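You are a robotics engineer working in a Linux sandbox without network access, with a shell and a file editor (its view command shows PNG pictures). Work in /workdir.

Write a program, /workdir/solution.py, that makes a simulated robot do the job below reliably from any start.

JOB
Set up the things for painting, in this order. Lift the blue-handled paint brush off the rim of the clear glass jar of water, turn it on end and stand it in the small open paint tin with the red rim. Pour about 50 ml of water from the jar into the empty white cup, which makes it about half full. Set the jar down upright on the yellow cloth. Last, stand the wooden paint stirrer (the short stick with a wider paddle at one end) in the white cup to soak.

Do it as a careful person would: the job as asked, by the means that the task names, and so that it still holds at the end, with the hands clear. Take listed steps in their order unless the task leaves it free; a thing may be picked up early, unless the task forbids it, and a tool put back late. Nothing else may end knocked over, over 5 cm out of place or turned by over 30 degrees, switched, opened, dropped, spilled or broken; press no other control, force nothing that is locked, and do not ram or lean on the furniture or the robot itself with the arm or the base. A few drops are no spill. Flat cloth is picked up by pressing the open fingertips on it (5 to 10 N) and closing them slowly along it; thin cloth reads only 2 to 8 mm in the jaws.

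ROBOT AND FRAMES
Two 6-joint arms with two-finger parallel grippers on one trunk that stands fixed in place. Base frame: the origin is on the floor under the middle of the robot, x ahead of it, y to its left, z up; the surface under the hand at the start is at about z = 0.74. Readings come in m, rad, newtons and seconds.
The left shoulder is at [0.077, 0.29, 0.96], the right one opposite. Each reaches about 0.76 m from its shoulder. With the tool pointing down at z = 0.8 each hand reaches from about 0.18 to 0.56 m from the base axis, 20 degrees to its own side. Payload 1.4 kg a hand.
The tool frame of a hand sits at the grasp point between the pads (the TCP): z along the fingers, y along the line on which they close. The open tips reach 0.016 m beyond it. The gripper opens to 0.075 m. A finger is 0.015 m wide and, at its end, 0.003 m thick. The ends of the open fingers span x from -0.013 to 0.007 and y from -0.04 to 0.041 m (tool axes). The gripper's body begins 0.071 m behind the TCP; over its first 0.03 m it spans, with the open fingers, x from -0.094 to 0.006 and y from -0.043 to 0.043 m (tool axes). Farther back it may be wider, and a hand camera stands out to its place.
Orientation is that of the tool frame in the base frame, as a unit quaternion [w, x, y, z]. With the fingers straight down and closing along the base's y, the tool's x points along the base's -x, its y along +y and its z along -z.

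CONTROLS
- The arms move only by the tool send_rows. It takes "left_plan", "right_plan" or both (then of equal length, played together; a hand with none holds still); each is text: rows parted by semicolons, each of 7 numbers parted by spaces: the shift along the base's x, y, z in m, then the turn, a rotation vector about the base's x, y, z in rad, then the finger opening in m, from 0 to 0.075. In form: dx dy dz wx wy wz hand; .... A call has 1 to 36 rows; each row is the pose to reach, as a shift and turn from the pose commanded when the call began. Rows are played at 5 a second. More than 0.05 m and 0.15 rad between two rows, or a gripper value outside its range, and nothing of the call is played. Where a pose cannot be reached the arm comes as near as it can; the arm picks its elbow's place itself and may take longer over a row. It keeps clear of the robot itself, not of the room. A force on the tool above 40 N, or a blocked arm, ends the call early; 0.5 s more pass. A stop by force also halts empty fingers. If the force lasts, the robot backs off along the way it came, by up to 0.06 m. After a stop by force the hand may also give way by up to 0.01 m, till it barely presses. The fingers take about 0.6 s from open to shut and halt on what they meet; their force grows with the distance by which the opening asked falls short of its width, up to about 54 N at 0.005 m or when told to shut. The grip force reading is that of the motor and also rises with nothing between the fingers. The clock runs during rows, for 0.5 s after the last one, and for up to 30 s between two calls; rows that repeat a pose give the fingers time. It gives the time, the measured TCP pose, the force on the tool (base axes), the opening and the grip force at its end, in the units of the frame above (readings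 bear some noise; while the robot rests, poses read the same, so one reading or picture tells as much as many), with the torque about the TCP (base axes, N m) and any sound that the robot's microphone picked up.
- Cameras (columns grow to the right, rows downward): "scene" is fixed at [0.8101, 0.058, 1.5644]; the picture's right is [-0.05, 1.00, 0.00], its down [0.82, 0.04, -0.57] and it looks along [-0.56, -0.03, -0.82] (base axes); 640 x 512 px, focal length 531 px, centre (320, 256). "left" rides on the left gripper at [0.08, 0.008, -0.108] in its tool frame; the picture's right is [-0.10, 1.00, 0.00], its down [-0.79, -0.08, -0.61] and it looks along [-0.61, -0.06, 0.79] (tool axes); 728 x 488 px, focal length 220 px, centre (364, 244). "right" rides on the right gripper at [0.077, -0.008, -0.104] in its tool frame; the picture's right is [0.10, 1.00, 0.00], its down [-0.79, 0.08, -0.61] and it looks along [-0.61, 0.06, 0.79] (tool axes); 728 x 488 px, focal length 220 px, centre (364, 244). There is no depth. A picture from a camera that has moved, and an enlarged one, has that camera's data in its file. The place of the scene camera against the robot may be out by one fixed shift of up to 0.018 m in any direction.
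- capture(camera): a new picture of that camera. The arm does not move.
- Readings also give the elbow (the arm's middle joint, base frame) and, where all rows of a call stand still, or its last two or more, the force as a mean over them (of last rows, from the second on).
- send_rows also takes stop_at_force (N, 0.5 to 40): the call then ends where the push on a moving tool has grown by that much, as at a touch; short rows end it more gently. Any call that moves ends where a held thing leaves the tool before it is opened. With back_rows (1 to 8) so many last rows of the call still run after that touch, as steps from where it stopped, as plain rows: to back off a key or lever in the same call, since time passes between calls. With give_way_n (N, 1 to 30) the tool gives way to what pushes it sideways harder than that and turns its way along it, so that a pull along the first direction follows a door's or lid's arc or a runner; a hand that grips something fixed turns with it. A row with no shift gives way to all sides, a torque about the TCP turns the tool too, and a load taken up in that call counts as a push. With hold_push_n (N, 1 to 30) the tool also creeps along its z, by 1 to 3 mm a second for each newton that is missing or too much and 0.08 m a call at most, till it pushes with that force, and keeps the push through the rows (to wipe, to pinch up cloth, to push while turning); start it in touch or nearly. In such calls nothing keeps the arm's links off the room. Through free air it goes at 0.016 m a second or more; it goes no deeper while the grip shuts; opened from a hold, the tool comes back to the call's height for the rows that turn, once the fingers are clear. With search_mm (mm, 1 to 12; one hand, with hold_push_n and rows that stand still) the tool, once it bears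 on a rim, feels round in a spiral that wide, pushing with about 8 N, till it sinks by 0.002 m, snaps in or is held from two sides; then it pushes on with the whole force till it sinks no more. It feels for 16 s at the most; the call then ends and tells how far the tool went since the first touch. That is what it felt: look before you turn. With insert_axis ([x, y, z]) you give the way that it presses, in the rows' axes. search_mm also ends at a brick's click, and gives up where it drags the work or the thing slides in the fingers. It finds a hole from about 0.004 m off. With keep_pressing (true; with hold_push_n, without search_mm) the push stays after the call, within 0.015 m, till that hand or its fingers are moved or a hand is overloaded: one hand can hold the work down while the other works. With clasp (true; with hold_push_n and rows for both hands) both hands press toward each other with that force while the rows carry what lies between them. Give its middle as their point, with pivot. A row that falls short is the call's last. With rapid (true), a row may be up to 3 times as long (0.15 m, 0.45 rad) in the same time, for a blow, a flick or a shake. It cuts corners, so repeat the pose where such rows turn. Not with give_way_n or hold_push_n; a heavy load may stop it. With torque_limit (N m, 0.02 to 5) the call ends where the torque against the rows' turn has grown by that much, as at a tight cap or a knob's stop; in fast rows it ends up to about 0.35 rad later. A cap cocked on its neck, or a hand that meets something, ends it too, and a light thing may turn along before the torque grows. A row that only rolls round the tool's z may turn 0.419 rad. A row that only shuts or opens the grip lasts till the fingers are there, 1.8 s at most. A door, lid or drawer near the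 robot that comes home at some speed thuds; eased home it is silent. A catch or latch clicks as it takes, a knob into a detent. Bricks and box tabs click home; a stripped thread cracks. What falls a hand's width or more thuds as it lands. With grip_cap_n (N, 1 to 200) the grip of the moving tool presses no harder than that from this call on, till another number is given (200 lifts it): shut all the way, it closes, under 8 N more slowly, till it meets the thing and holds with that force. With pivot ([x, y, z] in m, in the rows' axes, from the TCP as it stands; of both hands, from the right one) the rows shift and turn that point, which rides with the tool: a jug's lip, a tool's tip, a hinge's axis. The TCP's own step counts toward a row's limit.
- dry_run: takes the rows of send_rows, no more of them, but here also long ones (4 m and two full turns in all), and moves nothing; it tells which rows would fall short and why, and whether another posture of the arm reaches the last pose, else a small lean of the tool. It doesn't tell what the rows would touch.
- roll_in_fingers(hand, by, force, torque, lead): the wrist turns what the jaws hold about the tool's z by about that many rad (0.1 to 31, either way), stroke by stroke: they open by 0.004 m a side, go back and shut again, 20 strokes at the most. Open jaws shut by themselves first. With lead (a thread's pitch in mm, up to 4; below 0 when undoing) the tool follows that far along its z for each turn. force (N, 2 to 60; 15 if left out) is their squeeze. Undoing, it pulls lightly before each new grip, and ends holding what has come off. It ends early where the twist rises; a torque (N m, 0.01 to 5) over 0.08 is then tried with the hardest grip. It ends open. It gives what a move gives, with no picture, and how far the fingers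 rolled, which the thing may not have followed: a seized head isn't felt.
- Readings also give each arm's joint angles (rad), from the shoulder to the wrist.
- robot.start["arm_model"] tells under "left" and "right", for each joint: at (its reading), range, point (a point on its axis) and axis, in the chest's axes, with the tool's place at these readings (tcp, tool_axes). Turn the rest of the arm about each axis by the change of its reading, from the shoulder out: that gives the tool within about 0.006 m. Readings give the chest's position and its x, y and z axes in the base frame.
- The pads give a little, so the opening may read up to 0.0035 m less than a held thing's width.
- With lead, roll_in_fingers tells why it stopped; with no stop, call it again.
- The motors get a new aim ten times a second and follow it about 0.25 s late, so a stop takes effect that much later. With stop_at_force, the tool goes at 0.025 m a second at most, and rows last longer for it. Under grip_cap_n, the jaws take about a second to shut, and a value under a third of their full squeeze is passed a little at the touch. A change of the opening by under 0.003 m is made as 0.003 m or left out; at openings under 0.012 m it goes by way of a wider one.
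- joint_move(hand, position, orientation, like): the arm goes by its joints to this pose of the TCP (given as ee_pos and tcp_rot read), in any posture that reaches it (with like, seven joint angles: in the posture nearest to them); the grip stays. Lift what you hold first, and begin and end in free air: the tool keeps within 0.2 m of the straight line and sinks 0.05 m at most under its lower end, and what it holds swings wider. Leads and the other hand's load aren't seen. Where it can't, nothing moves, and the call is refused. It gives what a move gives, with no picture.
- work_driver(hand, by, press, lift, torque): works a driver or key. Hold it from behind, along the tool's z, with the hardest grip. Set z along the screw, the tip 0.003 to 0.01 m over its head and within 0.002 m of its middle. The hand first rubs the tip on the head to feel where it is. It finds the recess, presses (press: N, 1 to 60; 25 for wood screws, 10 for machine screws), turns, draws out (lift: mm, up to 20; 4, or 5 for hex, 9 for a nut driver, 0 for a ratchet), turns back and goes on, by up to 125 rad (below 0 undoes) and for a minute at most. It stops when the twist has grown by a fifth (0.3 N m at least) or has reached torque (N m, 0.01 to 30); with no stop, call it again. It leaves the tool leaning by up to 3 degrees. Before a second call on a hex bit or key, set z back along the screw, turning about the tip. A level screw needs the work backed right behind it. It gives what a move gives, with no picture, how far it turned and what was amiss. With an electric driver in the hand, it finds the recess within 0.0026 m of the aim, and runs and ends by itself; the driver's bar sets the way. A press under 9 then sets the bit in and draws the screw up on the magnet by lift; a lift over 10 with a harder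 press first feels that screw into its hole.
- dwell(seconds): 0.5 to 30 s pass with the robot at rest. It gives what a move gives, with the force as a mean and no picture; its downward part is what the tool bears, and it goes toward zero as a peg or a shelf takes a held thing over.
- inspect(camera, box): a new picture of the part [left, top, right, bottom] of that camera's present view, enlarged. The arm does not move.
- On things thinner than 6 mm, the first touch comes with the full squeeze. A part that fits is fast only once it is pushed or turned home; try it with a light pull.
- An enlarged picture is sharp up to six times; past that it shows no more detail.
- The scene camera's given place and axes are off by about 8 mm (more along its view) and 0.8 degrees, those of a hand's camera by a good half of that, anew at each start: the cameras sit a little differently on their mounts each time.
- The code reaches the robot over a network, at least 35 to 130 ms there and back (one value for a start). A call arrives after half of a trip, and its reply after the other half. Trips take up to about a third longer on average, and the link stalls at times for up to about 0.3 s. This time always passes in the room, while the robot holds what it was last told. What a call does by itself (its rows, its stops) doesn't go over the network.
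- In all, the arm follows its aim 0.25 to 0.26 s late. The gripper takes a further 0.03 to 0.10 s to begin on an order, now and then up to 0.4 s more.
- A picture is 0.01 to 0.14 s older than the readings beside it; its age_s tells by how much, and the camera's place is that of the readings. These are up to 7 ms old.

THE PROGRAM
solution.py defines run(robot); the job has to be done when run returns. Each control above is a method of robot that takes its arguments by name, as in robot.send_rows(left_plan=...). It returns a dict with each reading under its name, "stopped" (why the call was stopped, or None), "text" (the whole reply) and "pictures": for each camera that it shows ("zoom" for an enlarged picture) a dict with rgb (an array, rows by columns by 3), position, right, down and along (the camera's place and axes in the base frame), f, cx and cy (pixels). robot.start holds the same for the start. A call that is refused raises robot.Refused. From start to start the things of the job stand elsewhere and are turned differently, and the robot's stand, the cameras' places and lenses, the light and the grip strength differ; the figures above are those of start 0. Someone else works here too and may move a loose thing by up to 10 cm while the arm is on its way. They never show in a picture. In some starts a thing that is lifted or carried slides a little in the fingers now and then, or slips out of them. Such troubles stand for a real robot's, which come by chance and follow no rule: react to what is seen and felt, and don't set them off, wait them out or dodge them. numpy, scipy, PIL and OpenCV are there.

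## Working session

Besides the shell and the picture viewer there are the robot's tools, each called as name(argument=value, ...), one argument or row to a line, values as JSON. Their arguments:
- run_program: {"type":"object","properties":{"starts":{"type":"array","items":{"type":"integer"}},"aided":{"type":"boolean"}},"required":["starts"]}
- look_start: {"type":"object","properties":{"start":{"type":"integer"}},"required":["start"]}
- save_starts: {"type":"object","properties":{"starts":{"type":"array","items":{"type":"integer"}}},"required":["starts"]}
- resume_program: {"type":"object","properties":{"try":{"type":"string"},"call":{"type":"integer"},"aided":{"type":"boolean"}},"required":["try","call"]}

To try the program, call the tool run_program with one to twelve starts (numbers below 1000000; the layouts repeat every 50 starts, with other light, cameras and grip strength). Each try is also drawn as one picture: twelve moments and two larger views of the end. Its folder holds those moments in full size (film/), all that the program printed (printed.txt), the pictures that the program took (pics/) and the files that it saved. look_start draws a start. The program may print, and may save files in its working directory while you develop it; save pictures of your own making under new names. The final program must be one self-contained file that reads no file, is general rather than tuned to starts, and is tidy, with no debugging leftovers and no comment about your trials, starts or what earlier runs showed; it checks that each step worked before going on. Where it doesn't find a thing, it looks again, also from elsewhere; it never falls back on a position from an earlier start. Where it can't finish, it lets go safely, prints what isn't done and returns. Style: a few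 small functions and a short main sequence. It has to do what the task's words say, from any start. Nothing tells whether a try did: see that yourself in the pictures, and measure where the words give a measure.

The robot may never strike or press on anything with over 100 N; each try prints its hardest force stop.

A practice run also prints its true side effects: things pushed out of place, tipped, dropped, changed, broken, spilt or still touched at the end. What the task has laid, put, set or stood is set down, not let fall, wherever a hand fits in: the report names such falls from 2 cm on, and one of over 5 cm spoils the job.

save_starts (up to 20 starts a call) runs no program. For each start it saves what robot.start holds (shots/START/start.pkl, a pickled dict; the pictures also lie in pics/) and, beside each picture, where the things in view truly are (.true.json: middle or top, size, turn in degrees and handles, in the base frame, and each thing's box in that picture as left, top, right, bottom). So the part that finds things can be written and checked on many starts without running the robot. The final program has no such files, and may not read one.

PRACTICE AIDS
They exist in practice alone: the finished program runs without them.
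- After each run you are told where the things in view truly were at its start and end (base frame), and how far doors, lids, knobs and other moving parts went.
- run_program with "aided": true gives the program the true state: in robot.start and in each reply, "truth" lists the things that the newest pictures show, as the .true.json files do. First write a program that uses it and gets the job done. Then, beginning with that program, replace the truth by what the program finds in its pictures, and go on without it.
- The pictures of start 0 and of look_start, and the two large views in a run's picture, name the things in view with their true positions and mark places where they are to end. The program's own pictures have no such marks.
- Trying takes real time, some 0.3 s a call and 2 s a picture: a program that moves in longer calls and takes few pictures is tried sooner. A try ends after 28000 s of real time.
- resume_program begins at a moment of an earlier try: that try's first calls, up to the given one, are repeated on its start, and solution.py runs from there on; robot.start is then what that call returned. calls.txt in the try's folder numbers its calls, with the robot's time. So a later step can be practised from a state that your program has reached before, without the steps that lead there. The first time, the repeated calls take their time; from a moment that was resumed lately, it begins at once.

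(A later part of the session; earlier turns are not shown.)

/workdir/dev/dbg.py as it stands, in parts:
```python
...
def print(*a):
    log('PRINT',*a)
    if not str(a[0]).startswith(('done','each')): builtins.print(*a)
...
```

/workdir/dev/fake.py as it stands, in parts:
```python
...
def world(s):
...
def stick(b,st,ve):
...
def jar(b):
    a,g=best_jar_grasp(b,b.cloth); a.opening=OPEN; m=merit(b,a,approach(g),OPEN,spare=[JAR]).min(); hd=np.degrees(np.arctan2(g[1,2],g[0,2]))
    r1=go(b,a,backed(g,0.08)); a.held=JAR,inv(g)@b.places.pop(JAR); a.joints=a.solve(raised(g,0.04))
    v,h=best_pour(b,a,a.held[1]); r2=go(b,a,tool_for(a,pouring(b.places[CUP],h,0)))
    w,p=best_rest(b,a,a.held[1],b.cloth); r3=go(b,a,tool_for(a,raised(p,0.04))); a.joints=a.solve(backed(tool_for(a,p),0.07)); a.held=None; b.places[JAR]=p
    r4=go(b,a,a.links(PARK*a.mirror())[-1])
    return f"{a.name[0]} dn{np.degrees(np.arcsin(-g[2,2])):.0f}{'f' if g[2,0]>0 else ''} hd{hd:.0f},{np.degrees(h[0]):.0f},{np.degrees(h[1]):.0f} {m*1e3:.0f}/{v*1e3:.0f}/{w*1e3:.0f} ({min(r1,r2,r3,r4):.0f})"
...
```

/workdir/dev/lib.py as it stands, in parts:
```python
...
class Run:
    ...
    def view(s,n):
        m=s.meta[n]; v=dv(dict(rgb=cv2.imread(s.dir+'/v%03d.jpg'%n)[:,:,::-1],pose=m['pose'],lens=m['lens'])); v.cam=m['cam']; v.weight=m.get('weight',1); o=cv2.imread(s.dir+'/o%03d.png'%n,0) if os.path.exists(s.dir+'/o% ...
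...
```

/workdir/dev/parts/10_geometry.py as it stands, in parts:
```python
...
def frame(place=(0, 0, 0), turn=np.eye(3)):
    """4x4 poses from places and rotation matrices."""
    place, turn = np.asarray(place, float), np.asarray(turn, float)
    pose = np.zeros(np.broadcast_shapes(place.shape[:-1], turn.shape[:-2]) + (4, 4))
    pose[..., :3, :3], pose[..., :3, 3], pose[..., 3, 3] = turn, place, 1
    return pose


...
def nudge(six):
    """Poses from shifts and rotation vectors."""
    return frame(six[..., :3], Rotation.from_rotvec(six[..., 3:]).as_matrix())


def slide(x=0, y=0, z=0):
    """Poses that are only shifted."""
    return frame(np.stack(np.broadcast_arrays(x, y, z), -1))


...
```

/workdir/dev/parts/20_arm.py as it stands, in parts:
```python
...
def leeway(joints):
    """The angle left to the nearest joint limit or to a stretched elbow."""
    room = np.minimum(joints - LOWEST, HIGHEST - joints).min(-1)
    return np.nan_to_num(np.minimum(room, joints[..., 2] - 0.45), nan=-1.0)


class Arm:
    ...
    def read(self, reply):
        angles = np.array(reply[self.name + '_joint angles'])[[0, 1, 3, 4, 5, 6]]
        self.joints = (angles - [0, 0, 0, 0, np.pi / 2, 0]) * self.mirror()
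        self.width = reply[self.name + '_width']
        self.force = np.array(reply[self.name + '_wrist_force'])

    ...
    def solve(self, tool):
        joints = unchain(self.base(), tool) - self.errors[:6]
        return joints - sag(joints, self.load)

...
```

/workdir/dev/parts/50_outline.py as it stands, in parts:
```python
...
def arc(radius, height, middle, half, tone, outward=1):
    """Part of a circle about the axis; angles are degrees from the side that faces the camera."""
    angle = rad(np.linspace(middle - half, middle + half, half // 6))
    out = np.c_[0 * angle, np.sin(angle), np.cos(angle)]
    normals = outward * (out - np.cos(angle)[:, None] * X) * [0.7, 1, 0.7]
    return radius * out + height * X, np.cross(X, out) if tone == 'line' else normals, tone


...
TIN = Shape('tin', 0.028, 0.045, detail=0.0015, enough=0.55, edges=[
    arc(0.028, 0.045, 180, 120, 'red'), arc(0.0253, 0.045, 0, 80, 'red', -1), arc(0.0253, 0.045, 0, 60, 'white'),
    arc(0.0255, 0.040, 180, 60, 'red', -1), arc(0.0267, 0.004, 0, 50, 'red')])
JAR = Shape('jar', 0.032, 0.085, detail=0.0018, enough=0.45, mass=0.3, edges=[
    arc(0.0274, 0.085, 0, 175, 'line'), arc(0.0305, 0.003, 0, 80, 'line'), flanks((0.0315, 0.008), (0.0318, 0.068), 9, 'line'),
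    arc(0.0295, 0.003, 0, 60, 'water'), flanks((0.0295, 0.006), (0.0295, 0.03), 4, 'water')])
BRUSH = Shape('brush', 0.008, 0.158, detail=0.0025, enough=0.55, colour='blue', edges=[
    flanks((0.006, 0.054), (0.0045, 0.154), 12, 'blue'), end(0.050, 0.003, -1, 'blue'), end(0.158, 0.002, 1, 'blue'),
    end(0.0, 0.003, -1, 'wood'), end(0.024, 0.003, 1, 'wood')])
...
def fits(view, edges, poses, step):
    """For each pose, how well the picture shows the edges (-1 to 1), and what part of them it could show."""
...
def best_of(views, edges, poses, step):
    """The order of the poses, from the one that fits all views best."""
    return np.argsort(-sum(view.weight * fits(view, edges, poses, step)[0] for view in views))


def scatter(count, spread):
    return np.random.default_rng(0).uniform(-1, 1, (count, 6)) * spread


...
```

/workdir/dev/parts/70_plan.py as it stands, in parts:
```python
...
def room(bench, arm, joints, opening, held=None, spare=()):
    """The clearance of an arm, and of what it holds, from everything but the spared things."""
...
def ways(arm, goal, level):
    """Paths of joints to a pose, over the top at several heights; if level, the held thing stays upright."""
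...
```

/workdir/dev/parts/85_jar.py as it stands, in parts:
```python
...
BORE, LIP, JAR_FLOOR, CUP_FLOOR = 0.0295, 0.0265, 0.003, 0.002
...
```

```bash
cd /workdir/dev; cat > w5.py <<'E'
__name__='x'; exec(open('/workdir/dev/fake.py').read())
for s in (4,9):
    b=world(s); stick(b,BRUSH,TIN)
    try: jar(b)
    except Trouble:
        tb=sys.exc_info()[2]
        while tb.tb_next: 
            if tb.tb_frame.f_code.co_name=='jar': print('line',tb.tb_lineno)
            tb=tb.tb_next
        L=tb.tb_frame.f_locals; arm=L['arm']; print(s,bool(arm.held),np.degrees(arm.joints),np.degrees(arm.solve(L['goal'])))
        print([(round(np.degrees(leeway(p).min())),round(1e3*np.nan_to_num(room(b,arm,p,arm.opening,arm.held)).min())) for p in ways(arm,L['goal'],bool(arm.held))])
E
python w5.py
cat > w6.py <<'E'
exec(open('/workdir/dev/lib.py').read())
H=np.arange(0.03,0.068,0.00025)
for r in sys.argv[1:]:
    R=Run(r); print(r)
    for f in R.fits:
        if f['shape']=='jar' and f['spread'][2]==0 and f['each'][0]>0.55 and f['pose'][0,3]<0.5:
            o=[]
            for n in f['views']:
                v=R.view(n); p=f['pose']; a=fits(v,[arc(BORE,0,0,175,'line')],p@slide(z=H),0.0008)[0]
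                c=nudge(scatter(3000,[.005]*3+[0]*3))@p; c=c[best_of([v],JAR.edges,c,0.001)[:10]]; q=frame(c[:,:3,3].mean(0)); b=fits(v,[arc(BORE,0,0,175,'line')],q@slide(z=H),0.0008)[0]
                o.append('%s%d %.1f(%.0f) %.1f(%.0f)'%(v.cam[0],n,H[a.argmax()]*1e3,a.max()*10,H[b.argmax()]*1e3,b.max()*10))
            print('  ',' | '.join(o))
E
python w6.py 010_start0 011_start16 011_start8 010_start5
```

```text
line 37
4 True [ -8.33  38.61 101.02  44.27  35.39 -81.88] [-61.99  48.9   73.04  47.92 -34.62 105.75]
010_start0
   s55 56.3(6) 57.0(6) | l56 34.8(0) 51.8(1) | r57 51.5(1) 51.5(2)
   s105 56.3(9) 56.0(9) | l106 52.0(2) 52.0(2) | r107 47.0(0) 51.8(2)
   s114 54.8(7) 56.0(8) | l115 53.8(2) 52.3(2) | r116 54.0(8) 51.5(8)
   s117 55.0(8) 55.5(9) | l118 54.0(1) 52.3(1) | r119 54.3(6) 51.8(7)
011_start16
   s55 50.8(7) 51.5(7) | l56 50.0(5) 51.8(7) | r57 52.8(4) 51.5(7)
   s99 51.0(8) 51.3(8) | l100 52.8(6) 52.3(8) | r101 50.3(2) 52.0(9)
   s105 51.0(8) 51.3(8) | l106 56.5(8) 55.8(9) | r107 30.0(0) 30.0(0)
   s108 51.0(8) 51.3(8) | l109 50.3(7) 57.5(9) | r110 30.0(0) 30.0(0)
011_start8
   s55 51.5(6) 52.3(6) | l56 48.8(5) 51.5(9) | r57 51.3(5) 51.8(7)
   s99 52.5(8) 52.5(8) | l100 53.3(7) 52.5(8) | r101 50.0(2) 51.8(7)
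   s105 51.5(5) 52.3(5) | l106 51.5(8) 51.5(7) | r107 50.5(2) 51.8(7)
   s108 51.5(4) 51.8(4) | l109 51.5(8) 51.3(7) | r110 50.8(2) 52.0(7)
010_start5
   s54 51.3(6) 51.3(7) | l55 51.5(1) 51.5(2) | r56 49.3(1) 51.5(2)<string>:784: RuntimeWarning: invalid value encountered in cast
Traceback (most recent call last):
  File "/workdir/dev/w5.py", line 4, in <module>
    try: jar(b)
         ~~~^^^
  File "<string>", line 37, in jar
  File "<string>", line 23, in go
  File "<string>", line 906, in travel
x.Trouble: the left arm finds no clear way

During handling of the above exception, another exception occurred:

Traceback (most recent call last):
  File "/workdir/dev/w5.py", line 11, in <module>
    print([(round(np.degrees(leeway(p).min())),round(1e3*np.nan_to_num(room(b,arm,p,arm.opening,arm.held)).min())) for p in ways(arm,L['goal'],bool(arm.held))])
                                                                       ~~~~^^^^^^^^^^^^^^^^^^^^^^^^^^^^^^
  File "<string>", line 849, in room
  File "<string>", line 785, in distance
IndexError: index -9223372036854775808 is out of bounds for axis 0 with size 520
```

```bash
cd /workdir/dev && ls -la . parts && cat mk.sh && cat ed.py && cat parts/10_geometry* parts/20_arm*
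```

```text
.:
total 6692
drwxr-xr-x 3 agent agent    4096 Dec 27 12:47 .
drwxr-xr-x 7 agent agent    4096 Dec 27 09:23 ..
-rw-r--r-- 1 agent agent  983560 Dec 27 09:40 S0.pkl
-rw-r--r-- 1 agent agent  983560 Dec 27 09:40 S3.pkl
-rw-r--r-- 1 agent agent  983560 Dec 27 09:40 S9.pkl
-rw-r--r-- 1 agent agent    2178 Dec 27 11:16 a.txt
-rw-r--r-- 1 agent agent    2094 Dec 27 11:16 b.txt
-rw-r--r-- 1 agent agent    3679 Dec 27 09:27 base.py
-rw-r--r-- 1 agent agent    5181 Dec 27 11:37 dbg.py
-rw-r--r-- 1 agent agent    1339 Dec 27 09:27 e_cal.py
-rw-r--r-- 1 agent agent    1585 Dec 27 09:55 e_close.py
-rw-r--r-- 1 agent agent    1207 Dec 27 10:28 e_dry.py
-rw-r--r-- 1 agent agent    1742 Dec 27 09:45 e_fric.py
-rw-r--r-- 1 agent agent     861 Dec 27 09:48 e_geo.py
-rw-r--r-- 1 agent agent     291 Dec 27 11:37 ed.py
-rw-r--r-- 1 agent agent    1289 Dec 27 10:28 f2.py
-rw-r--r-- 1 agent agent     819 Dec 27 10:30 f3.py
-rw-r--r-- 1 agent agent    3560 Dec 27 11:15 fake.py
-rw-r--r-- 1 agent agent    2012 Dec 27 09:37 fit1.py
-rw-r--r-- 1 agent agent    2483 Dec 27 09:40 fit2.py
-rw-r--r-- 1 agent agent    3126 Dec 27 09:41 fit3.py
-rw-r--r-- 1 agent agent    1747 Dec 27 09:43 fit4.py
-rw-r--r-- 1 agent agent    1157 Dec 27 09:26 k0.py
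-rw-r--r-- 1 agent agent    2777 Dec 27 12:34 lib.py
-rw-r--r-- 1 agent agent 1509259 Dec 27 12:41 m0.png
-rw-r--r-- 1 agent agent  741055 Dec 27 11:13 m1.png
-rwxr-xr-x 1 agent agent      64 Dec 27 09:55 mk.sh
-rwxr-xr-x 1 agent agent     137 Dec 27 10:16 par.sh
drwxr-xr-x 2 agent agent    4096 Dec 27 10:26 parts
-rw-r--r-- 1 agent agent    2842 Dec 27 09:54 pick_poses.py
-rw-r--r-- 1 agent agent    4711 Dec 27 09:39 reg.py
-rw-r--r-- 1 agent agent  458015 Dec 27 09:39 reg0.pkl
-rw-r--r-- 1 agent agent  502437 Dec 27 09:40 reg3.pkl
-rw-r--r-- 1 agent agent  465054 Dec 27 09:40 reg9.pkl
-rw-r--r-- 1 agent agent     231 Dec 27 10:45 show.py
-rw-r--r-- 1 agent agent     378 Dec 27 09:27 t1.py
-rw-r--r-- 1 agent agent     816 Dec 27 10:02 t2.py
-rw-r--r-- 1 agent agent     921 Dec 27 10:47 t3.py
-rw-r--r-- 1 agent agent     932 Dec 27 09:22 tab.py
-rw-r--r-- 1 agent agent     649 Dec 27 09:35 v1.py
-rw-r--r-- 1 agent agent     522 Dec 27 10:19 v10.py
-rw-r--r-- 1 agent agent     780 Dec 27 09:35 v2.py
-rw-r--r-- 1 agent agent     353 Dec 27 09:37 v3.py
-rw-r--r-- 1 agent agent     754 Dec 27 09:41 v4.py
-rw-r--r-- 1 agent agent     809 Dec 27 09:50 v5.py
-rw-r--r-- 1 agent agent     398 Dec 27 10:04 v6.py
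-rw-r--r-- 1 agent agent    1742 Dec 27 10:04 v7.py
-rw-r--r-- 1 agent agent    1339 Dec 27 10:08 v8.py
-rw-r--r-- 1 agent agent    1268 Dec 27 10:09 v9.py
-rw-r--r-- 1 agent agent     982 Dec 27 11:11 w1.py
-rw-r--r-- 1 agent agent     975 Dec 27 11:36 w2.py
-rw-r--r-- 1 agent agent     479 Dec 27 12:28 w3.py
-rw-r--r-- 1 agent agent     426 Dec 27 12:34 w4.py
-rw-r--r-- 1 agent agent     593 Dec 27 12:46 w5.py
-rw-r--r-- 1 agent agent     740 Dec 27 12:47 w6.py
-rw-r--r-- 1 agent agent    1846 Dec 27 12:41 x_cal.py
-rw-r--r-- 1 agent agent    1412 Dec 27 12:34 x_side.py

parts:
total 88
drwxr-xr-x 2 agent agent  4096 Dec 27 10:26 .
drwxr-xr-x 3 agent agent  4096 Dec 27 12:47 ..
-rw-r--r-- 1 agent agent  3059 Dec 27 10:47 10_geometry.py
-rw-r--r-- 1 agent agent  8268 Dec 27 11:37 20_arm.py
-rw-r--r-- 1 agent agent  6660 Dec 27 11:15 30_views.py
-rw-r--r-- 1 agent agent  5171 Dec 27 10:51 40_rig.py
-rw-r--r-- 1 agent agent  7863 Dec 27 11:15 50_outline.py
-rw-r--r-- 1 agent agent  6663 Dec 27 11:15 60_bench.py
-rw-r--r-- 1 agent agent  7629 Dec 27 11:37 70_plan.py
-rw-r--r-- 1 agent agent 10474 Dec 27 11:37 80_sticks.py
-rw-r--r-- 1 agent agent  6845 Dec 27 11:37 85_jar.py
-rw-r--r-- 1 agent agent  1021 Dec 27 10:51 90_main.py
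#!/bin/sh
cd /workdir/dev; cat parts/*.py "$@" > ../solution.py
def sub(f,a,b):
    f='/workdir/dev/parts/'+f; s=open(f).read(); assert s.count(a)==1,(f,s.count(a),a); open(f,'w').write(s.replace(a,b))
def cut(f,a,b,new):
    f='/workdir/dev/parts/'+f; s=open(f).read(); i=s.index(a); j=s.index(b,i+1) if b else len(s); open(f,'w').write(s[:i]+new+s[j:])
"""Sets up the things for painting: brush into the tin, 50 ml of water into the
cup, jar onto the cloth, stirrer into the cup.

The arms' readings and the cameras' stated places are only roughly right, so the
program first calibrates them against one another on the grain of the bench.
Things are then found by matching their outlines in the pictures, and each grasp
is picked from many candidates for reach and clearance.
"""
import functools
import itertools

import cv2
import numpy as np
from scipy.optimize import least_squares
from scipy.spatial.transform import Rotation

BENCH = 0.74
X, Y, Z = np.eye(3)
rad, inv = np.radians, np.linalg.inv


class Trouble(Exception):
    """A step cannot be done."""


class Retry(Exception):
    """Something has moved, slipped or been in the way; the step may be tried anew."""


# ---------------------------------------------------------------- geometry

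def unit(v):
    return v / (np.linalg.norm(v, axis=-1, keepdims=True) + 1e-12)


def frame(place=(0, 0, 0), turn=np.eye(3)):
    """4x4 poses from places and rotation matrices."""
    place, turn = np.asarray(place, float), np.asarray(turn, float)
    pose = np.zeros(np.broadcast_shapes(place.shape[:-1], turn.shape[:-2]) + (4, 4))
    pose[..., :3, :3], pose[..., :3, 3], pose[..., 3, 3] = turn, place, 1
    return pose


def spin(axis, angle):
    """Poses turned about coordinate axis 0, 1 or 2."""
    i, j = (axis + 1) % 3, (axis + 2) % 3
    pose = np.zeros(np.shape(angle) + (4, 4))
    pose[..., axis, axis] = pose[..., 3, 3] = 1
    pose[..., i, i] = pose[..., j, j] = np.cos(angle)
    pose[..., j, i], pose[..., i, j] = np.sin(angle), -np.sin(angle)
    return pose


def nudge(six):
    """Poses from shifts and rotation vectors."""
    return frame(six[..., :3], Rotation.from_rotvec(six[..., 3:]).as_matrix())


def slide(x=0, y=0, z=0):
    """Poses that are only shifted."""
    return frame(np.stack(np.broadcast_arrays(x, y, z), -1))


def raised(pose, height):
    return slide(z=height) @ pose


def backed(tool, distance):
    return tool @ slide(z=-np.asarray(distance))


def apply(pose, points):
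    return np.asarray(points) @ np.swapaxes(pose[..., :3, :3], -1, -2) + pose[..., None, :3, 3]


def gap(start, end):
    """Shift and rotation vector, in base axes, that lead from one pose to another."""
    turn = Rotation.from_matrix(end[..., :3, :3] @ np.swapaxes(start[..., :3, :3], -1, -2))
    return end[..., :3, 3] - start[..., :3, 3], turn.as_rotvec()


def between(start, end, count):
    """Evenly spaced poses on the straight way from start to end."""
    shift, turn = gap(start, end)
    part = np.linspace(0, 1, count)[:, None]
    return frame(start[:3, 3] + part * shift, Rotation.from_rotvec(part * turn).as_matrix() @ start[:3, :3])


def grid(*ranges):
    """All combinations of the given values, one flat array for each range."""
    return [values.ravel() for values in np.meshgrid(*ranges, indexing='ij')]


def span(reach, step):
    return np.arange(-round(reach / step), round(reach / step) + 1) * step


# ---------------------------------------------------------------- the arms

# Joints: base yaw, shoulder, elbow, wrist pitch, wrist yaw, roll; each with its axis,
# its place on the link before it, and the mass and centre of the link that it moves.
LINKS = [(2, (0, 0, 0), 0.0, (0, 0, 0)),
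         (1, (0.02, 0, 0), 1.4, (0, 0, 0.132)),
         (1, (0, 0, 0.264), 1.0, (-0.03, 0, 0.122)),
         (1, (-0.06, 0, 0.245), 0.45, (0, 0, 0.037)),
         (0, (0, 0, 0.074), 0.37, (0, 0, 0.02)),
         (2, (0, 0, 0), 0.6, (0, 0, 0.07))]
WRIST_TO_TCP = np.array([0.044, 0, 0.1663])
LOWEST = np.array([-2.5, -1.53, 0.04, -1.535, -1.535, -2.059])
HIGHEST = np.array([2.5, 2.05, 3.05, 1.535, 1.535, 2.059])
FRICTION = rad([0.24, 0.55, 0.45, 0.40, 0.28, 0.26])    # how far a reading trails its command
PLAY = rad([0.13, 0.06, 0.0, 0.02, 0.06, 0.03])         # how far a link trails its reading
GIVE = rad([0.0, 0.04, 0.10, 0.45, 1.0, 0.0])           # how far a link sags per N m
OPEN = 0.075


def chain(base, joints):
    """The poses of the six links, and last that of the tool."""
    poses = [base]
    for j, (axis, place, _, _) in enumerate(LINKS):
        poses.append(poses[-1] @ frame(place) @ spin(axis, joints[..., j]))
    return poses[1:] + [poses[-1] @ frame(WRIST_TO_TCP)]


def unchain(base, tool):
    """The joints, elbow up, that give these tool poses; NaN where out of reach."""
    local = inv(base) @ tool
    wrist = local[..., :3, 3] - local[..., :3, :3] @ WRIST_TO_TCP
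    yaw = np.arctan2(wrist[..., 1], wrist[..., 0])
    turn = spin(2, -yaw) @ local
    pitch = (np.arctan2(turn[..., 0, 2], turn[..., 2, 2]) + 1) % (2 * np.pi) - 1
    out = np.hypot(wrist[..., 0], wrist[..., 1]) - 0.02 - 0.074 * np.sin(pitch)
    up = wrist[..., 2] - 0.074 * np.cos(pitch)
    upper, fore = 0.264, np.hypot(0.06, 0.245)
    cosine = (out ** 2 + up ** 2 - upper ** 2 - fore ** 2) / (2 * upper * fore)
    bend = np.arccos(np.where(abs(cosine) <= 1, cosine, np.nan))
    shoulder = np.arctan2(out, up) - np.arctan2(fore * np.sin(bend), upper + fore * cosine)
    elbow = bend + np.arctan2(0.06, 0.245)
    return np.stack([yaw, shoulder, elbow, pitch - shoulder - elbow,
                     -np.arcsin(np.clip(turn[..., 1, 2], -1, 1)),
                     np.arctan2(turn[..., 1, 0], turn[..., 1, 1])], -1)


def sag(joints, load):
    """How far each link hangs beyond its reading, with this many kg in the hand."""
    poses = chain(np.eye(4), joints)
    weights = [(mass, apply(pose, [centre])[..., 0, :]) for pose, (_, _, mass, centre) in zip(poses, LINKS)]
    weights.append((load, poses[-1][..., :3, 3]))
    torques = [sum(9.81 * mass * np.cross(Z, at - poses[j][..., :3, 3]) for mass, at in weights[j:])
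               * poses[j][..., :3, LINKS[j][0]] for j in range(6)]
    return GIVE * np.stack(torques, -2).sum(-1)


def leeway(joints):
    """The angle left to the nearest joint limit or to a stretched elbow."""
    room = np.minimum(joints - LOWEST, HIGHEST - joints).min(-1)
    return np.nan_to_num(np.minimum(room, joints[..., 2] - 0.45), nan=-1.0)


class Arm:
    """One arm. Its joints are those of the readings; its poses are the calibrated ones."""

    def __init__(self, robot, name):
        self.robot, self.name = robot, name
        self.side = 1 if name == 'right' else -1
        self.stated_base = frame((0.06, -0.3 * self.side, 0.96))
        self.errors = np.zeros(18)      # joint zeros, base pose, camera pose
        self.trend = np.zeros(6)        # which way each joint last moved
        self.opening = OPEN
        self.held = None                # the shape in the fingers, and its pose in the tool's frame
        self.read(robot.start)
        stated_tool = chain(self.stated_base, self.joints)[-1]
        self.stated_mount = inv(stated_tool) @ stated_pose(robot.start['pictures'][name])

    def read(self, reply):
        angles = np.array(reply[self.name + '_joint angles'])[[0, 1, 3, 4, 5, 6]]
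        self.joints = (angles - [0, 0, 0, 0, np.pi / 2, 0]) * self.mirror()
        self.width = reply[self.name + '_width']
        self.force = np.array(reply[self.name + '_wrist_force'])

    def mirror(self):
        return np.array([self.side, 1, 1, 1, self.side, self.side])

    def base(self):
        return self.stated_base @ nudge(self.errors[6:12])

    def mount(self):
        return self.stated_mount @ nudge(self.errors[12:])

    @property
    def load(self):
        return self.held[0].mass if self.held else 0.0

    def bent(self):
        """The joints as they stand now, short of their unknown zeros."""
        return self.joints + sag(self.joints, self.load) - PLAY * self.trend

    def links(self, joints):
        return chain(self.base(), joints + self.errors[:6] + sag(joints, self.load))

    def pose(self):
        return chain(self.base(), self.bent() + self.errors[:6])[-1]

    def solve(self, tool):
        joints = unchain(self.base(), tool) - self.errors[:6]
        return joints - sag(joints, self.load)

    def rows_for(self, path, speed):
        """Respaces a path of joints to rows that start and end gently."""
        tools = chain(self.stated_base, path)[-1]
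        shift, turn = (np.linalg.norm(part, axis=-1) for part in gap(tools[:-1], tools[1:]))
        length = np.r_[0, np.cumsum(np.maximum(shift / 0.034, turn / 0.1) / speed + 1e-6)]
        part = np.linspace(0, 1, int(1.25 * length[-1]) + 2)[1:]
        at = length[-1] * (part - 0.25 * np.sin(2 * np.pi * part) / (2 * np.pi))
        return np.stack([np.interp(at, length, values) for values in path.T], -1)

    def send(self, rows, **options):
        """Plays rows of joints, each pushed on by as much as friction will hold it back."""
        start = chain(self.stated_base, self.joints + FRICTION * self.trend)[-1]
        aims, last = [], self.joints
        for row in rows:
            moving = abs(row - last) > rad(0.15)
            self.trend = np.where(moving, np.sign(row - last), self.trend)
            last = np.where(moving, row, last)
            aims.append(row + FRICTION * self.trend)
        steps = np.hstack(gap(start, chain(self.stated_base, np.array(aims))[-1]))
        plan = ';'.join(' '.join(f'{value:.5f}' for value in (*step, self.opening)) for step in steps)
        reply = self.robot.send_rows(**{self.name + '_plan': plan}, **options)
        self.read(reply)
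        return reply['stopped']

    def follow(self, path, speed=1.0):
        """Moves along a path of joints and checks that it got there with what it held."""
        if not np.isfinite(path).all():
            raise Retry(f'the {self.name} arm cannot reach that far')
        rows = self.rows_for(np.vstack([self.joints, np.clip(path, LOWEST, HIGHEST)]), speed)
        for part in np.array_split(rows, (len(rows) + 34) // 35):
            stopped = self.send(np.vstack([part, part[-1]]))
            if self.held and self.width < self.held[0].least_width:
                name, self.held = self.held[0].name, None
                raise Retry(f'the {name} has slipped out of the fingers')
            if stopped or abs(self.joints - part[-1]).max() > rad(7):
                raise Retry(f'the {self.name} arm was held up ({stopped or "it fell short"})')

    def line(self, tool, speed=0.5):
        self.follow(self.solve(between(self.pose(), tool, 25)[1:]), speed)

    def reach(self, tool, speed=0.5, within=0.002):
        """Goes straight to a pose and corrects what is left over."""
        for _ in range(3):
            self.line(tool, speed)
            if np.linalg.norm(gap(self.pose(), tool)[0]) < within:
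                break

    def touch_down(self, depth):
        """Sinks by small steps till the hand gets no lower, then eases off; tells whether it met anything."""
        heights = [self.pose()[2, 3]]
        while heights[0] - heights[-1] < depth and len(heights) < 20:
            self.line(raised(self.pose(), -0.003), 0.2)
            heights.append(self.pose()[2, 3])
            if len(heights) > 2 and heights[-3] - heights[-1] < 0.0022:
                self.line(raised(self.pose(), 0.004), 0.2)
                return heights[-1]
        return None

    def grip(self, opening):
        self.opening = opening
        self.send([self.joints] * 4, grip_cap_n=40)
```

```bash
cd /workdir/dev && cat parts/30_views* parts/40_rig* parts/50_outline*
```

```text
# ---------------------------------------------------------------- pictures

def stated_pose(picture):
    axes = np.stack([picture['right'], picture['down'], picture['along']], 1)
    return frame(picture['position'], Rotation.from_matrix(axes).as_matrix())


def blur(image, sigma):
    return cv2.GaussianBlur(image, (0, 0), sigma)


def pick(image, pixels):
    return cv2.remap(image, pixels.astype(np.float32), None, cv2.INTER_LINEAR)


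class View:
    """A picture with its camera's pose."""

    def __init__(self, picture, pose, balance=1.0):
        self.rgb = (picture['rgb'] / balance).astype(np.float32)
        self.lens = np.array([[picture['f'], 0, picture['cx'] - 0.5],
                              [0, picture['f'], picture['cy'] - 0.5], [0, 0, 1]])
        self.pose, self.weight = pose, 1.0
        self.open = np.ones(self.rgb.shape[:2], np.float32)     # 0 where something is known to be in the way

    @property
    def eye(self):
        return self.pose[:3, 3]

    def tones(self):
        """Images in which a step of 1 is a clear edge of one colour, and one of the edges' directions."""
        r, g, b = np.moveaxis(self.rgb, 2, 0)
        total = r + g + b + 60
        light = np.log(total / 3)
        red, blue, tan, yellow = (np.maximum(image, 0) / total for image in (
            (r - np.maximum(g, b) - abs(g - b)) / 0.12, (b - np.maximum(r, g)) / 0.09,
            np.minimum(r - b, 2.2 * (g - b) - 0.6 * (r - b)) / 0.06, (np.minimum(r, g) - b - abs(r - g)) / 0.1))
        plain = 1 - np.clip(red + blue + tan - 0.5, 0, 1)
        above = light - np.percentile(light[::4, ::4], 30)
        dx, dy = (cv2.Sobel(blur(light, 0.7), -1, *order) for order in ((1, 0), (0, 1)))
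        steep = dx ** 2 + dy ** 2
        return {'red': red, 'blue': blue, 'yellow': yellow, 'white': above / 0.55 * plain, 'water': above / 0.2 * plain,
                'wood': np.clip(above / 0.5 - 0.3, 0, 1.3) * cv2.dilate(np.minimum(tan, 1.3), np.ones((5, 5))),
                'line': np.dstack([dy ** 2 - dx ** 2, -2 * dx * dy]) / (steep + 6 * np.median(steep) + 1e-4)[..., None]}

    def depth(self, points):
        return (points - self.eye) @ self.pose[:3, 2]

    def hide(self, centres, radii):
        """Marks the outline of a body, given as balls, as being in the way."""
        angle = rad(np.arange(0, 360, 45))
        ring = np.c_[np.cos(angle), np.sin(angle)] @ self.pose[:3, :2].T
        points = (centres[:, None] + np.reshape(radii, (-1, 1, 1)) * ring).reshape(-1, 3)
        pixels = self.project(points[self.depth(points) > 0.015])
        if len(pixels):
            cv2.fillConvexPoly(self.open, cv2.convexHull(np.clip(pixels, -2e4, 2e4).astype(np.int32)), 0)

    def project(self, points):
        """Pixel places of points; far outside the picture for those behind the camera."""
        seen = (points - self.eye) @ (self.pose[:3, :3] @ self.lens.T)
        return np.where(seen[..., 2:] > 0.01, seen[..., :2] / np.maximum(seen[..., 2:], 0.01), -1e4)

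    def ground(self, pixels, height=BENCH):
        """Where the rays through these pixels meet a level."""
        rays = np.c_[pixels, np.ones(len(pixels))] @ (self.pose[:3, :3] @ inv(self.lens)).T
        return self.eye + rays * (height - self.eye[2]) / rays[:, 2:]

    def sample(self, image, points):
        """An image's values where it shows points given as rows by columns by 3."""
        return pick(image, self.project(points))


CELL = 0.0015
PLAN = np.stack(np.meshgrid(np.arange(0.12, 0.9, CELL), np.arange(-0.55, 0.6, CELL), [BENCH], indexing='ij'), -1)[:, :, 0]


def cell_of(points):
    return (points[..., :2] - PLAN[0, 0, :2]) / CELL


def colour_cast(view):
    """The tint that the camera gives to the dark grey bench."""
    colours = view.sample(blur(view.rgb, 1.5), PLAN[60:400:4, 100:650:4]).reshape(-1, 3)
    colours = colours[colours.min(1) > 5]
    colours = colours[colours.sum(1) < np.percentile(colours.sum(1), 60)]
    return np.median(colours / colours.mean(1, keepdims=True), 0)


def bare_bench(view):
    """Which cells of the plan show something dark, grey and smooth."""
    rgb = blur(view.rgb, 1.0)
    light = np.log(rgb.mean(2) + 10)
    edge = np.hypot(cv2.Sobel(light, -1, 1, 0), cv2.Sobel(light, -1, 0, 1)) / 8
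    bare = (edge < 0.075) & (np.ptp(rgb, axis=2) < 0.33 * (rgb.mean(2) + 25)) & (rgb.mean(2) < 175)
    bare = cv2.erode(bare.astype(np.float32), np.ones((3, 3)))
    steep = np.linalg.norm(PLAN - view.eye, axis=-1) < 3.2 * (view.eye[2] - BENCH)
    return ((view.sample(bare, PLAN) > 0.99) & steep).astype(np.float32)


def grain(view):
    """The mottling of the bench as seen from straight above, and where it is seen."""
    bare = bare_bench(view)
    light = view.sample(np.log(blur(view.rgb, 1.0).mean(2) + 10), PLAN) * bare
    fine, coarse = (blur(light, sigma) / (blur(bare, sigma) + 1e-4) for sigma in (1.3, 6))
    detail = (fine - coarse) * bare
    spread = np.sqrt(blur(detail ** 2, 10) / (blur(bare, 10) + 1e-4))
    return np.clip(detail / (spread + 0.006), -2.5, 2.5), bare


def peak_offset(before, peak, after):
    return (before - after) / (2 * (before + after - 2 * peak) - 1e-9)


def match_grain(view, reference, reach, half=22):
    """Points on the bench where the view puts them, and where the reference does."""
    (detail, bare), (known, known_bare) = grain(view), reference
    known = np.pad(known, reach)
    pairs = []
    for i, j in itertools.product(*(range(0, size - 2 * half, half) for size in bare.shape)):
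        patch = np.s_[i:i + 2 * half, j:j + 2 * half]
        shared = bare[patch] * known_bare[patch]
        if shared.mean() < 0.4:
            continue
        window = known[i:i + 2 * (half + reach), j:j + 2 * (half + reach)]
        fit = cv2.matchTemplate(window, detail[patch], cv2.TM_CCORR_NORMED)
        _, best, _, (b, a) = cv2.minMaxLoc(fit)
        if best > 0.4 and 0 < min(a, b) and max(a, b) < 2 * reach:
            shift = a - reach + peak_offset(*fit[a - 1:a + 2, b]), b - reach + peak_offset(*fit[a, b - 1:b + 2]), 0
            middle = np.average(PLAN[patch].reshape(-1, 3), 0, shared.ravel())
            pairs.append((middle, middle + CELL * np.array(shift)))
    return np.reshape(pairs, (-1, 2, 3))


def agreeing(pairs, within):
    """Those pairs that one mapping of the plane explains, if there are enough of them."""
    if len(pairs) >= 12:
        _, good = cv2.findHomography(1e3 * pairs[:, 0, :2], 1e3 * pairs[:, 1, :2], cv2.RANSAC, 1e3 * within)
        if good is not None and good.sum() >= max(12, 0.3 * len(pairs)):
            return pairs[good.ravel() > 0]
    return pairs[:0]


# ---------------------------------------------------------------- calibration

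ARM_DOUBT = np.r_[0.02, 0.02, 0.02, 0.05, 0.04, 0.04,           # joint zeros
                  0.008, 0.005, 0.004, 0.006, 0.014, 0.002,     # base pose
                  0.005, 0.005, 0.007, 0.008, 0.008, 0.008]     # camera pose
SCENE_DOUBT = np.r_[[0.015] * 3, [0.014] * 3]


class Rig:
    """Both arms and the three cameras, brought into one frame."""

    def __init__(self, robot):
        self.robot = robot
        self.arms = [Arm(robot, 'left'), Arm(robot, 'right')]
        self.pictures = dict(robot.start['pictures'])
        self.casts = {name: colour_cast(View(picture, stated_pose(picture)))
                      for name, picture in self.pictures.items()}
        self.scene_errors = np.zeros(6)
        self.bench_view = None
        self.sightings = []

    def other(self, arm):
        return self.arms[1 - self.arms.index(arm)]

    def camera_pose(self, arm=None):
        if arm:
            return arm.pose() @ arm.mount()
        return stated_pose(self.pictures['scene']) @ nudge(self.scene_errors)

    def faces(self, arm, point):
        """Whether a point lies in the field of a hand's camera; the scene camera always counts."""
        x, y, z = apply(inv(self.camera_pose(arm)), [point])[0]
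        return not arm or (abs(x) < 1.6 * z and abs(y) < 1.1 * z)

    def look(self, arm=None, at=None, size=0.1):
        """A picture from a hand's or the scene camera, enlarged round a point if one is given."""
        name, pose = arm.name if arm else 'scene', self.camera_pose(arm)
        if at is None:
            picture = self.robot.capture(camera=name)['pictures'][name]
        else:
            whole = View(self.pictures[name], pose)
            full = np.array(whole.rgb.shape[1::-1])
            pixels = whole.lens[0, 0] * size / max((at - whole.eye) @ pose[:3, 2], 0.05)
            box = full * np.clip(pixels / full[1], 1 / 6, 0.95)
            corner = np.clip(whole.project(at) - box / 2, 0, full - box)
            picture = self.robot.inspect(camera=name, box=[int(v) for v in (*corner, *(corner + box))])['pictures']['zoom']
        return View(picture, pose, self.casts[name])

    def sight(self, arm):
        """Keeps a picture of the bench from where the hand is now."""
        view = self.look(arm)
        self.sightings.append({'arm': arm, 'joints': arm.bent(), 'view': view})
        return view

    def adopt(self, errors):
        self.arms[0].errors, self.arms[1].errors, self.scene_errors = np.split(errors, [18, 36])
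        self.bench_view.pose = self.camera_pose()
        for arm in self.arms:
            own = [sighting for sighting in self.sightings if sighting['arm'] is arm]
            joints = np.array([sighting['joints'] for sighting in own]) + arm.errors[:6]
            for sighting, pose in zip(own, chain(arm.base(), joints)[-1] @ arm.mount()):
                sighting['view'].pose = pose

    def refit(self, reach, within, only=None):
        """Matches the sightings to the scene picture and fits all errors to the matches."""
        reference = grain(self.bench_view)
        for sighting in only or self.sightings:
            pairs = agreeing(match_grain(sighting['view'], reference, reach), within)
            sighting['pixels'] = sighting['view'].project(pairs[:, 0]), self.bench_view.project(pairs[:, 1])
        doubt = np.r_[ARM_DOUBT, ARM_DOUBT, SCENE_DOUBT]

        def misfit(errors):
            self.adopt(errors)
            pixels = np.concatenate([(s['view'].project(self.bench_view.ground(s['pixels'][1])) - s['pixels'][0]).ravel()
                                     for s in self.sightings])
            return np.r_[pixels / (1 + pixels ** 2) ** 0.25 / 2, errors / doubt]

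        start = np.r_[self.arms[0].errors, self.arms[1].errors, self.scene_errors]
        fit = least_squares(misfit, start, x_scale=doubt, max_nfev=25, ftol=1e-4)
        self.adopt(fit.x)
        return np.median(abs(fit.fun[:-len(doubt)])) * 2

    def matched(self, arm):
        return sum(len(s['pixels'][0]) >= 25 for s in self.sightings if s['arm'] is arm)


PARK = np.array([-0.1, -0.5, 1.85, 1.3, 0, 0])
SURVEY = np.array([[0.03, -0.06, 2.23, 0.72, -0.81, 0.5], [0.16, 0.16, 1.83, 1.28, 0.19, 1.9],
                   [0.54, 0.78, 0.89, 1.28, -0.41, 1.01], [0.61, 0.69, 1.22, 1.33, 0.71, -0.4],
                   [1.35, 0.43, 1.73, 1.28, 0.76, -1.26], [0.81, 0.23, 2.03, 0.84, 0.6, -1.54],
                   [1.2, 0.0, 2.44, -0.43, 0.17, -1.8], [0.68, -0.72, 2.46, 0.79, -0.22, -1.87]])


def calibrate(rig):
    """Shows the bench to each hand's camera from several postures and fits the rig to it."""
    for arm in rig.arms:
        arm.follow([PARK * arm.mirror()])
    rig.bench_view = rig.look()
    for arm in rig.arms:
        for joints in [*SURVEY, PARK]:
            arm.follow([joints * arm.mirror()])
            rig.sight(arm)
    for reach, within in ((45, 0.006), (16, 0.004), (5, 0.002)):
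        misfit = rig.refit(reach, within)
    if misfit > 1 or min(rig.matched(arm) for arm in rig.arms) < 4:
        raise Trouble('the cameras could not be calibrated on the bench')


# ---------------------------------------------------------------- outlines
#
# A thing's pose has its origin at the foot (for a stick: the working end) and its z along the
# thing. Its outline is a list of edges: points, directions and tone. The points are given along
# the thing's axis, across the line of sight, and toward the camera. The directions lead out of
# the tone; for a 'line', which may be light or dark, they run along it.

def arc(radius, height, middle, half, tone, outward=1):
    """Part of a circle about the axis; angles are degrees from the side that faces the camera."""
    angle = rad(np.linspace(middle - half, middle + half, half // 6))
    out = np.c_[0 * angle, np.sin(angle), np.cos(angle)]
    normals = outward * (out - np.cos(angle)[:, None] * X) * [0.7, 1, 0.7]
    return radius * out + height * X, np.cross(X, out) if tone == 'line' else normals, tone


def flanks(foot, head, count, tone):
    """Both sides between two (radius, height) pairs."""
    radius, height = np.linspace(foot, head, count).T
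    sign = np.repeat([1, -1], count)
    points = np.c_[np.tile(height, 2), np.tile(radius, 2) * sign, 0 * sign]
    return points, np.outer(sign, X if tone == 'line' else Y), tone


def end(height, half, outward, tone):
    across = np.linspace(-half, half, 5)
    return np.outer(across, Y) + height * X, np.tile(outward * X, (5, 1)), tone


class Shape:
    """A vessel, or a stick if the colour of its handle is given."""

    def __init__(self, name, radius, length, detail, enough, edges, colour=None, mass=0.0):
        self.name, self.radius, self.length, self.edges, self.colour = name, radius, length, edges, colour
        self.detail, self.enough = detail, enough       # size of its finest feature; score that counts as found
        self.mass, self.least_width = mass, 0.003 if colour else 1.7 * radius
        angle, height = grid(rad(np.arange(0, 360, 120 if colour else 45)), np.linspace(0, length, 9 if colour else 4))
        self.skin = np.c_[radius * np.cos(angle), radius * np.sin(angle), height]

    def middle(self, pose):
        return pose[..., :3, 3] + pose[..., :3, 2] * self.length / 2

    def distance(self, pose, points):
        local = apply(inv(pose), points)
        out = np.hypot(local[..., 0], local[..., 1]) - self.radius
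        over = abs(local[..., 2] - self.length / 2) - self.length / 2
        return np.hypot(np.maximum(out, 0), np.maximum(over, 0)) + np.minimum(np.maximum(out, over), 0)


CUP = Shape('cup', 0.027, 0.060, detail=0.002, enough=0.6, edges=[
    arc(0.027, 0.060, 180, 90, 'white'), arc(0.0195, 0.0, 0, 65, 'white'),
    flanks((0.0205, 0.008), (0.0265, 0.055), 7, 'white')])
TIN = Shape('tin', 0.028, 0.045, detail=0.0015, enough=0.55, edges=[
    arc(0.028, 0.045, 180, 120, 'red'), arc(0.0253, 0.045, 0, 80, 'red', -1), arc(0.0253, 0.045, 0, 60, 'white'),
    arc(0.0255, 0.040, 180, 60, 'red', -1), arc(0.0267, 0.004, 0, 50, 'red')])
JAR = Shape('jar', 0.032, 0.085, detail=0.0018, enough=0.45, mass=0.3, edges=[
    arc(0.0274, 0.085, 0, 175, 'line'), arc(0.0305, 0.003, 0, 80, 'line'), flanks((0.0315, 0.008), (0.0318, 0.068), 9, 'line'),
    arc(0.0295, 0.003, 0, 60, 'water'), flanks((0.0295, 0.006), (0.0295, 0.03), 4, 'water')])
BRUSH = Shape('brush', 0.008, 0.158, detail=0.0025, enough=0.55, colour='blue', edges=[
    flanks((0.006, 0.054), (0.0045, 0.154), 12, 'blue'), end(0.050, 0.003, -1, 'blue'), end(0.158, 0.002, 1, 'blue'),
    end(0.0, 0.003, -1, 'wood'), end(0.024, 0.003, 1, 'wood')])
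STIRRER = Shape('stirrer', 0.005, 0.122, detail=0.002, enough=0.6, colour='wood', edges=[
    flanks((0.004, 0.030), (0.004, 0.118), 11, 'wood'), flanks((0.007, 0.003), (0.007, 0.021), 4, 'wood'),
    end(0.0, 0.003, -1, 'wood'), end(0.122, 0.002, 1, 'wood')])


def fits(view, edges, poses, step):
    """For each pose, how well the picture shows the edges (-1 to 1), and what part of them it could show."""
    feet, axes = poses[:, :3, 3], poses[:, :3, 2]
    pixels = step * view.lens[0, 0] / max(np.median(view.depth(feet)), 0.08)
    images = {tone: blur(view.tones[tone], max(0.55 * pixels, 0.5)) for _, _, tone in edges}
    across = unit(np.cross(view.eye - feet, axes))
    bases = np.stack([axes, across, np.cross(axes, across)], 1)
    total = np.zeros((2, len(poses)))
    for (points, directions, tone), first in itertools.product(edges, range(0, len(poses), 5000)):
        part = slice(first, first + 5000)
        inside, outside = (view.project(feet[part, None] + (points + sign * step * directions) @ bases[part]) for sign in (-1, 1))
        if tone == 'line':
            dx, dy = np.moveaxis(unit(outside - inside), 2, 0)
            rise = 2.5 * (pick(images[tone], (inside + outside) / 2) * np.dstack([dx ** 2 - dy ** 2, 2 * dx * dy])).sum(2)
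        else:
            rise = 1.3 * (pick(images[tone], inside) - pick(images[tone], outside))
        seen = pick(view.open, inside) * pick(view.open, outside)
        total[:, part] += (np.tanh(rise) * seen).sum(1), seen.sum(1)
    return total / sum(len(points) for points, _, _ in edges)


def best_of(views, edges, poses, step):
    """The order of the poses, from the one that fits all views best."""
    return np.argsort(-sum(view.weight * fits(view, edges, poses, step)[0] for view in views))


def scatter(count, spread):
    return np.random.default_rng(0).uniform(-1, 1, (count, 6)) * spread


def refine(views, shape, pose, about, spread):
    """Shifts and turns a pose, in the frame about and by up to spread, till it fits the views best."""
    for count, size, step, keep in ((9000, 1, 1.2, 1), (2000, 0.3, 0.8, 5), (1000, 0.1, 0.6, 20)):
        moves = scatter(count, size * spread)
        best = best_of(views, shape.edges, about @ nudge(moves) @ inv(about) @ pose, step * shape.detail)
        move = nudge(moves[best[:keep]].mean(0))
        pose, about = about @ move @ inv(about) @ pose, about @ move
    return pose


def certainty(views, shape, pose):
    """How well the views, each allowed to be a little out, show the thing; and how much of it they could."""
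    poses = nudge(scatter(400, [0.003] * 3 + [0] * 3)) @ pose
    results = [fits(view, shape.edges, poses, 0.7 * shape.detail) for view in views]
    totals, seen = np.transpose([result[:, result[0].argmax()] for result in results])
    weights = [view.weight for view in views]
    return totals @ weights / (seen @ weights + 1e-6) * min(seen.sum() / 0.6, 1), seen.sum()


def lying(shape, middles, headings):
    """Poses of a level stick, with x pointing up."""
    return frame(middles) @ spin(2, headings) @ spin(1, -np.pi / 2) @ slide(z=-shape.length / 2)


def candidates(views, shape, heights, area):
    """Poses in an area of the plan, with a stick's middle or a vessel's foot at these heights."""
    if not shape.colour:
        return frame(PLAN[area & (np.indices(area.shape).sum(0) % 2 == 0)])
    middles = []
    for height in heights:
        places = PLAN + height * Z
        thin = sum(cv2.morphologyEx(view.sample(np.minimum(view.tones[shape.colour], 1.5) * view.open * view.weight ** 0.5, places),
                                    cv2.MORPH_TOPHAT, np.ones((15, 15))) for view in views) * area
        middles += list(places[::2, ::2][thin[::2, ::2] >= max(0.4, np.sort(thin[::2, ::2], None)[-1500])])
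    which, heading = grid(np.arange(len(middles)), rad(np.arange(0, 360, 3)))
    return lying(shape, np.reshape(middles, (-1, 3))[which], heading)


def likeliest(views, shape, poses, count):
    """Those of the poses, well apart, at which the views look most like the thing."""
    poses = poses[best_of(views, shape.edges, poses, 1.2 * shape.detail)] if len(poses) else poses
    for _ in range(count):
        if len(poses):
            yield poses[0]
            poses = poses[np.linalg.norm(shape.middle(poses) - shape.middle(poses[0]), axis=1) > 0.035]
```

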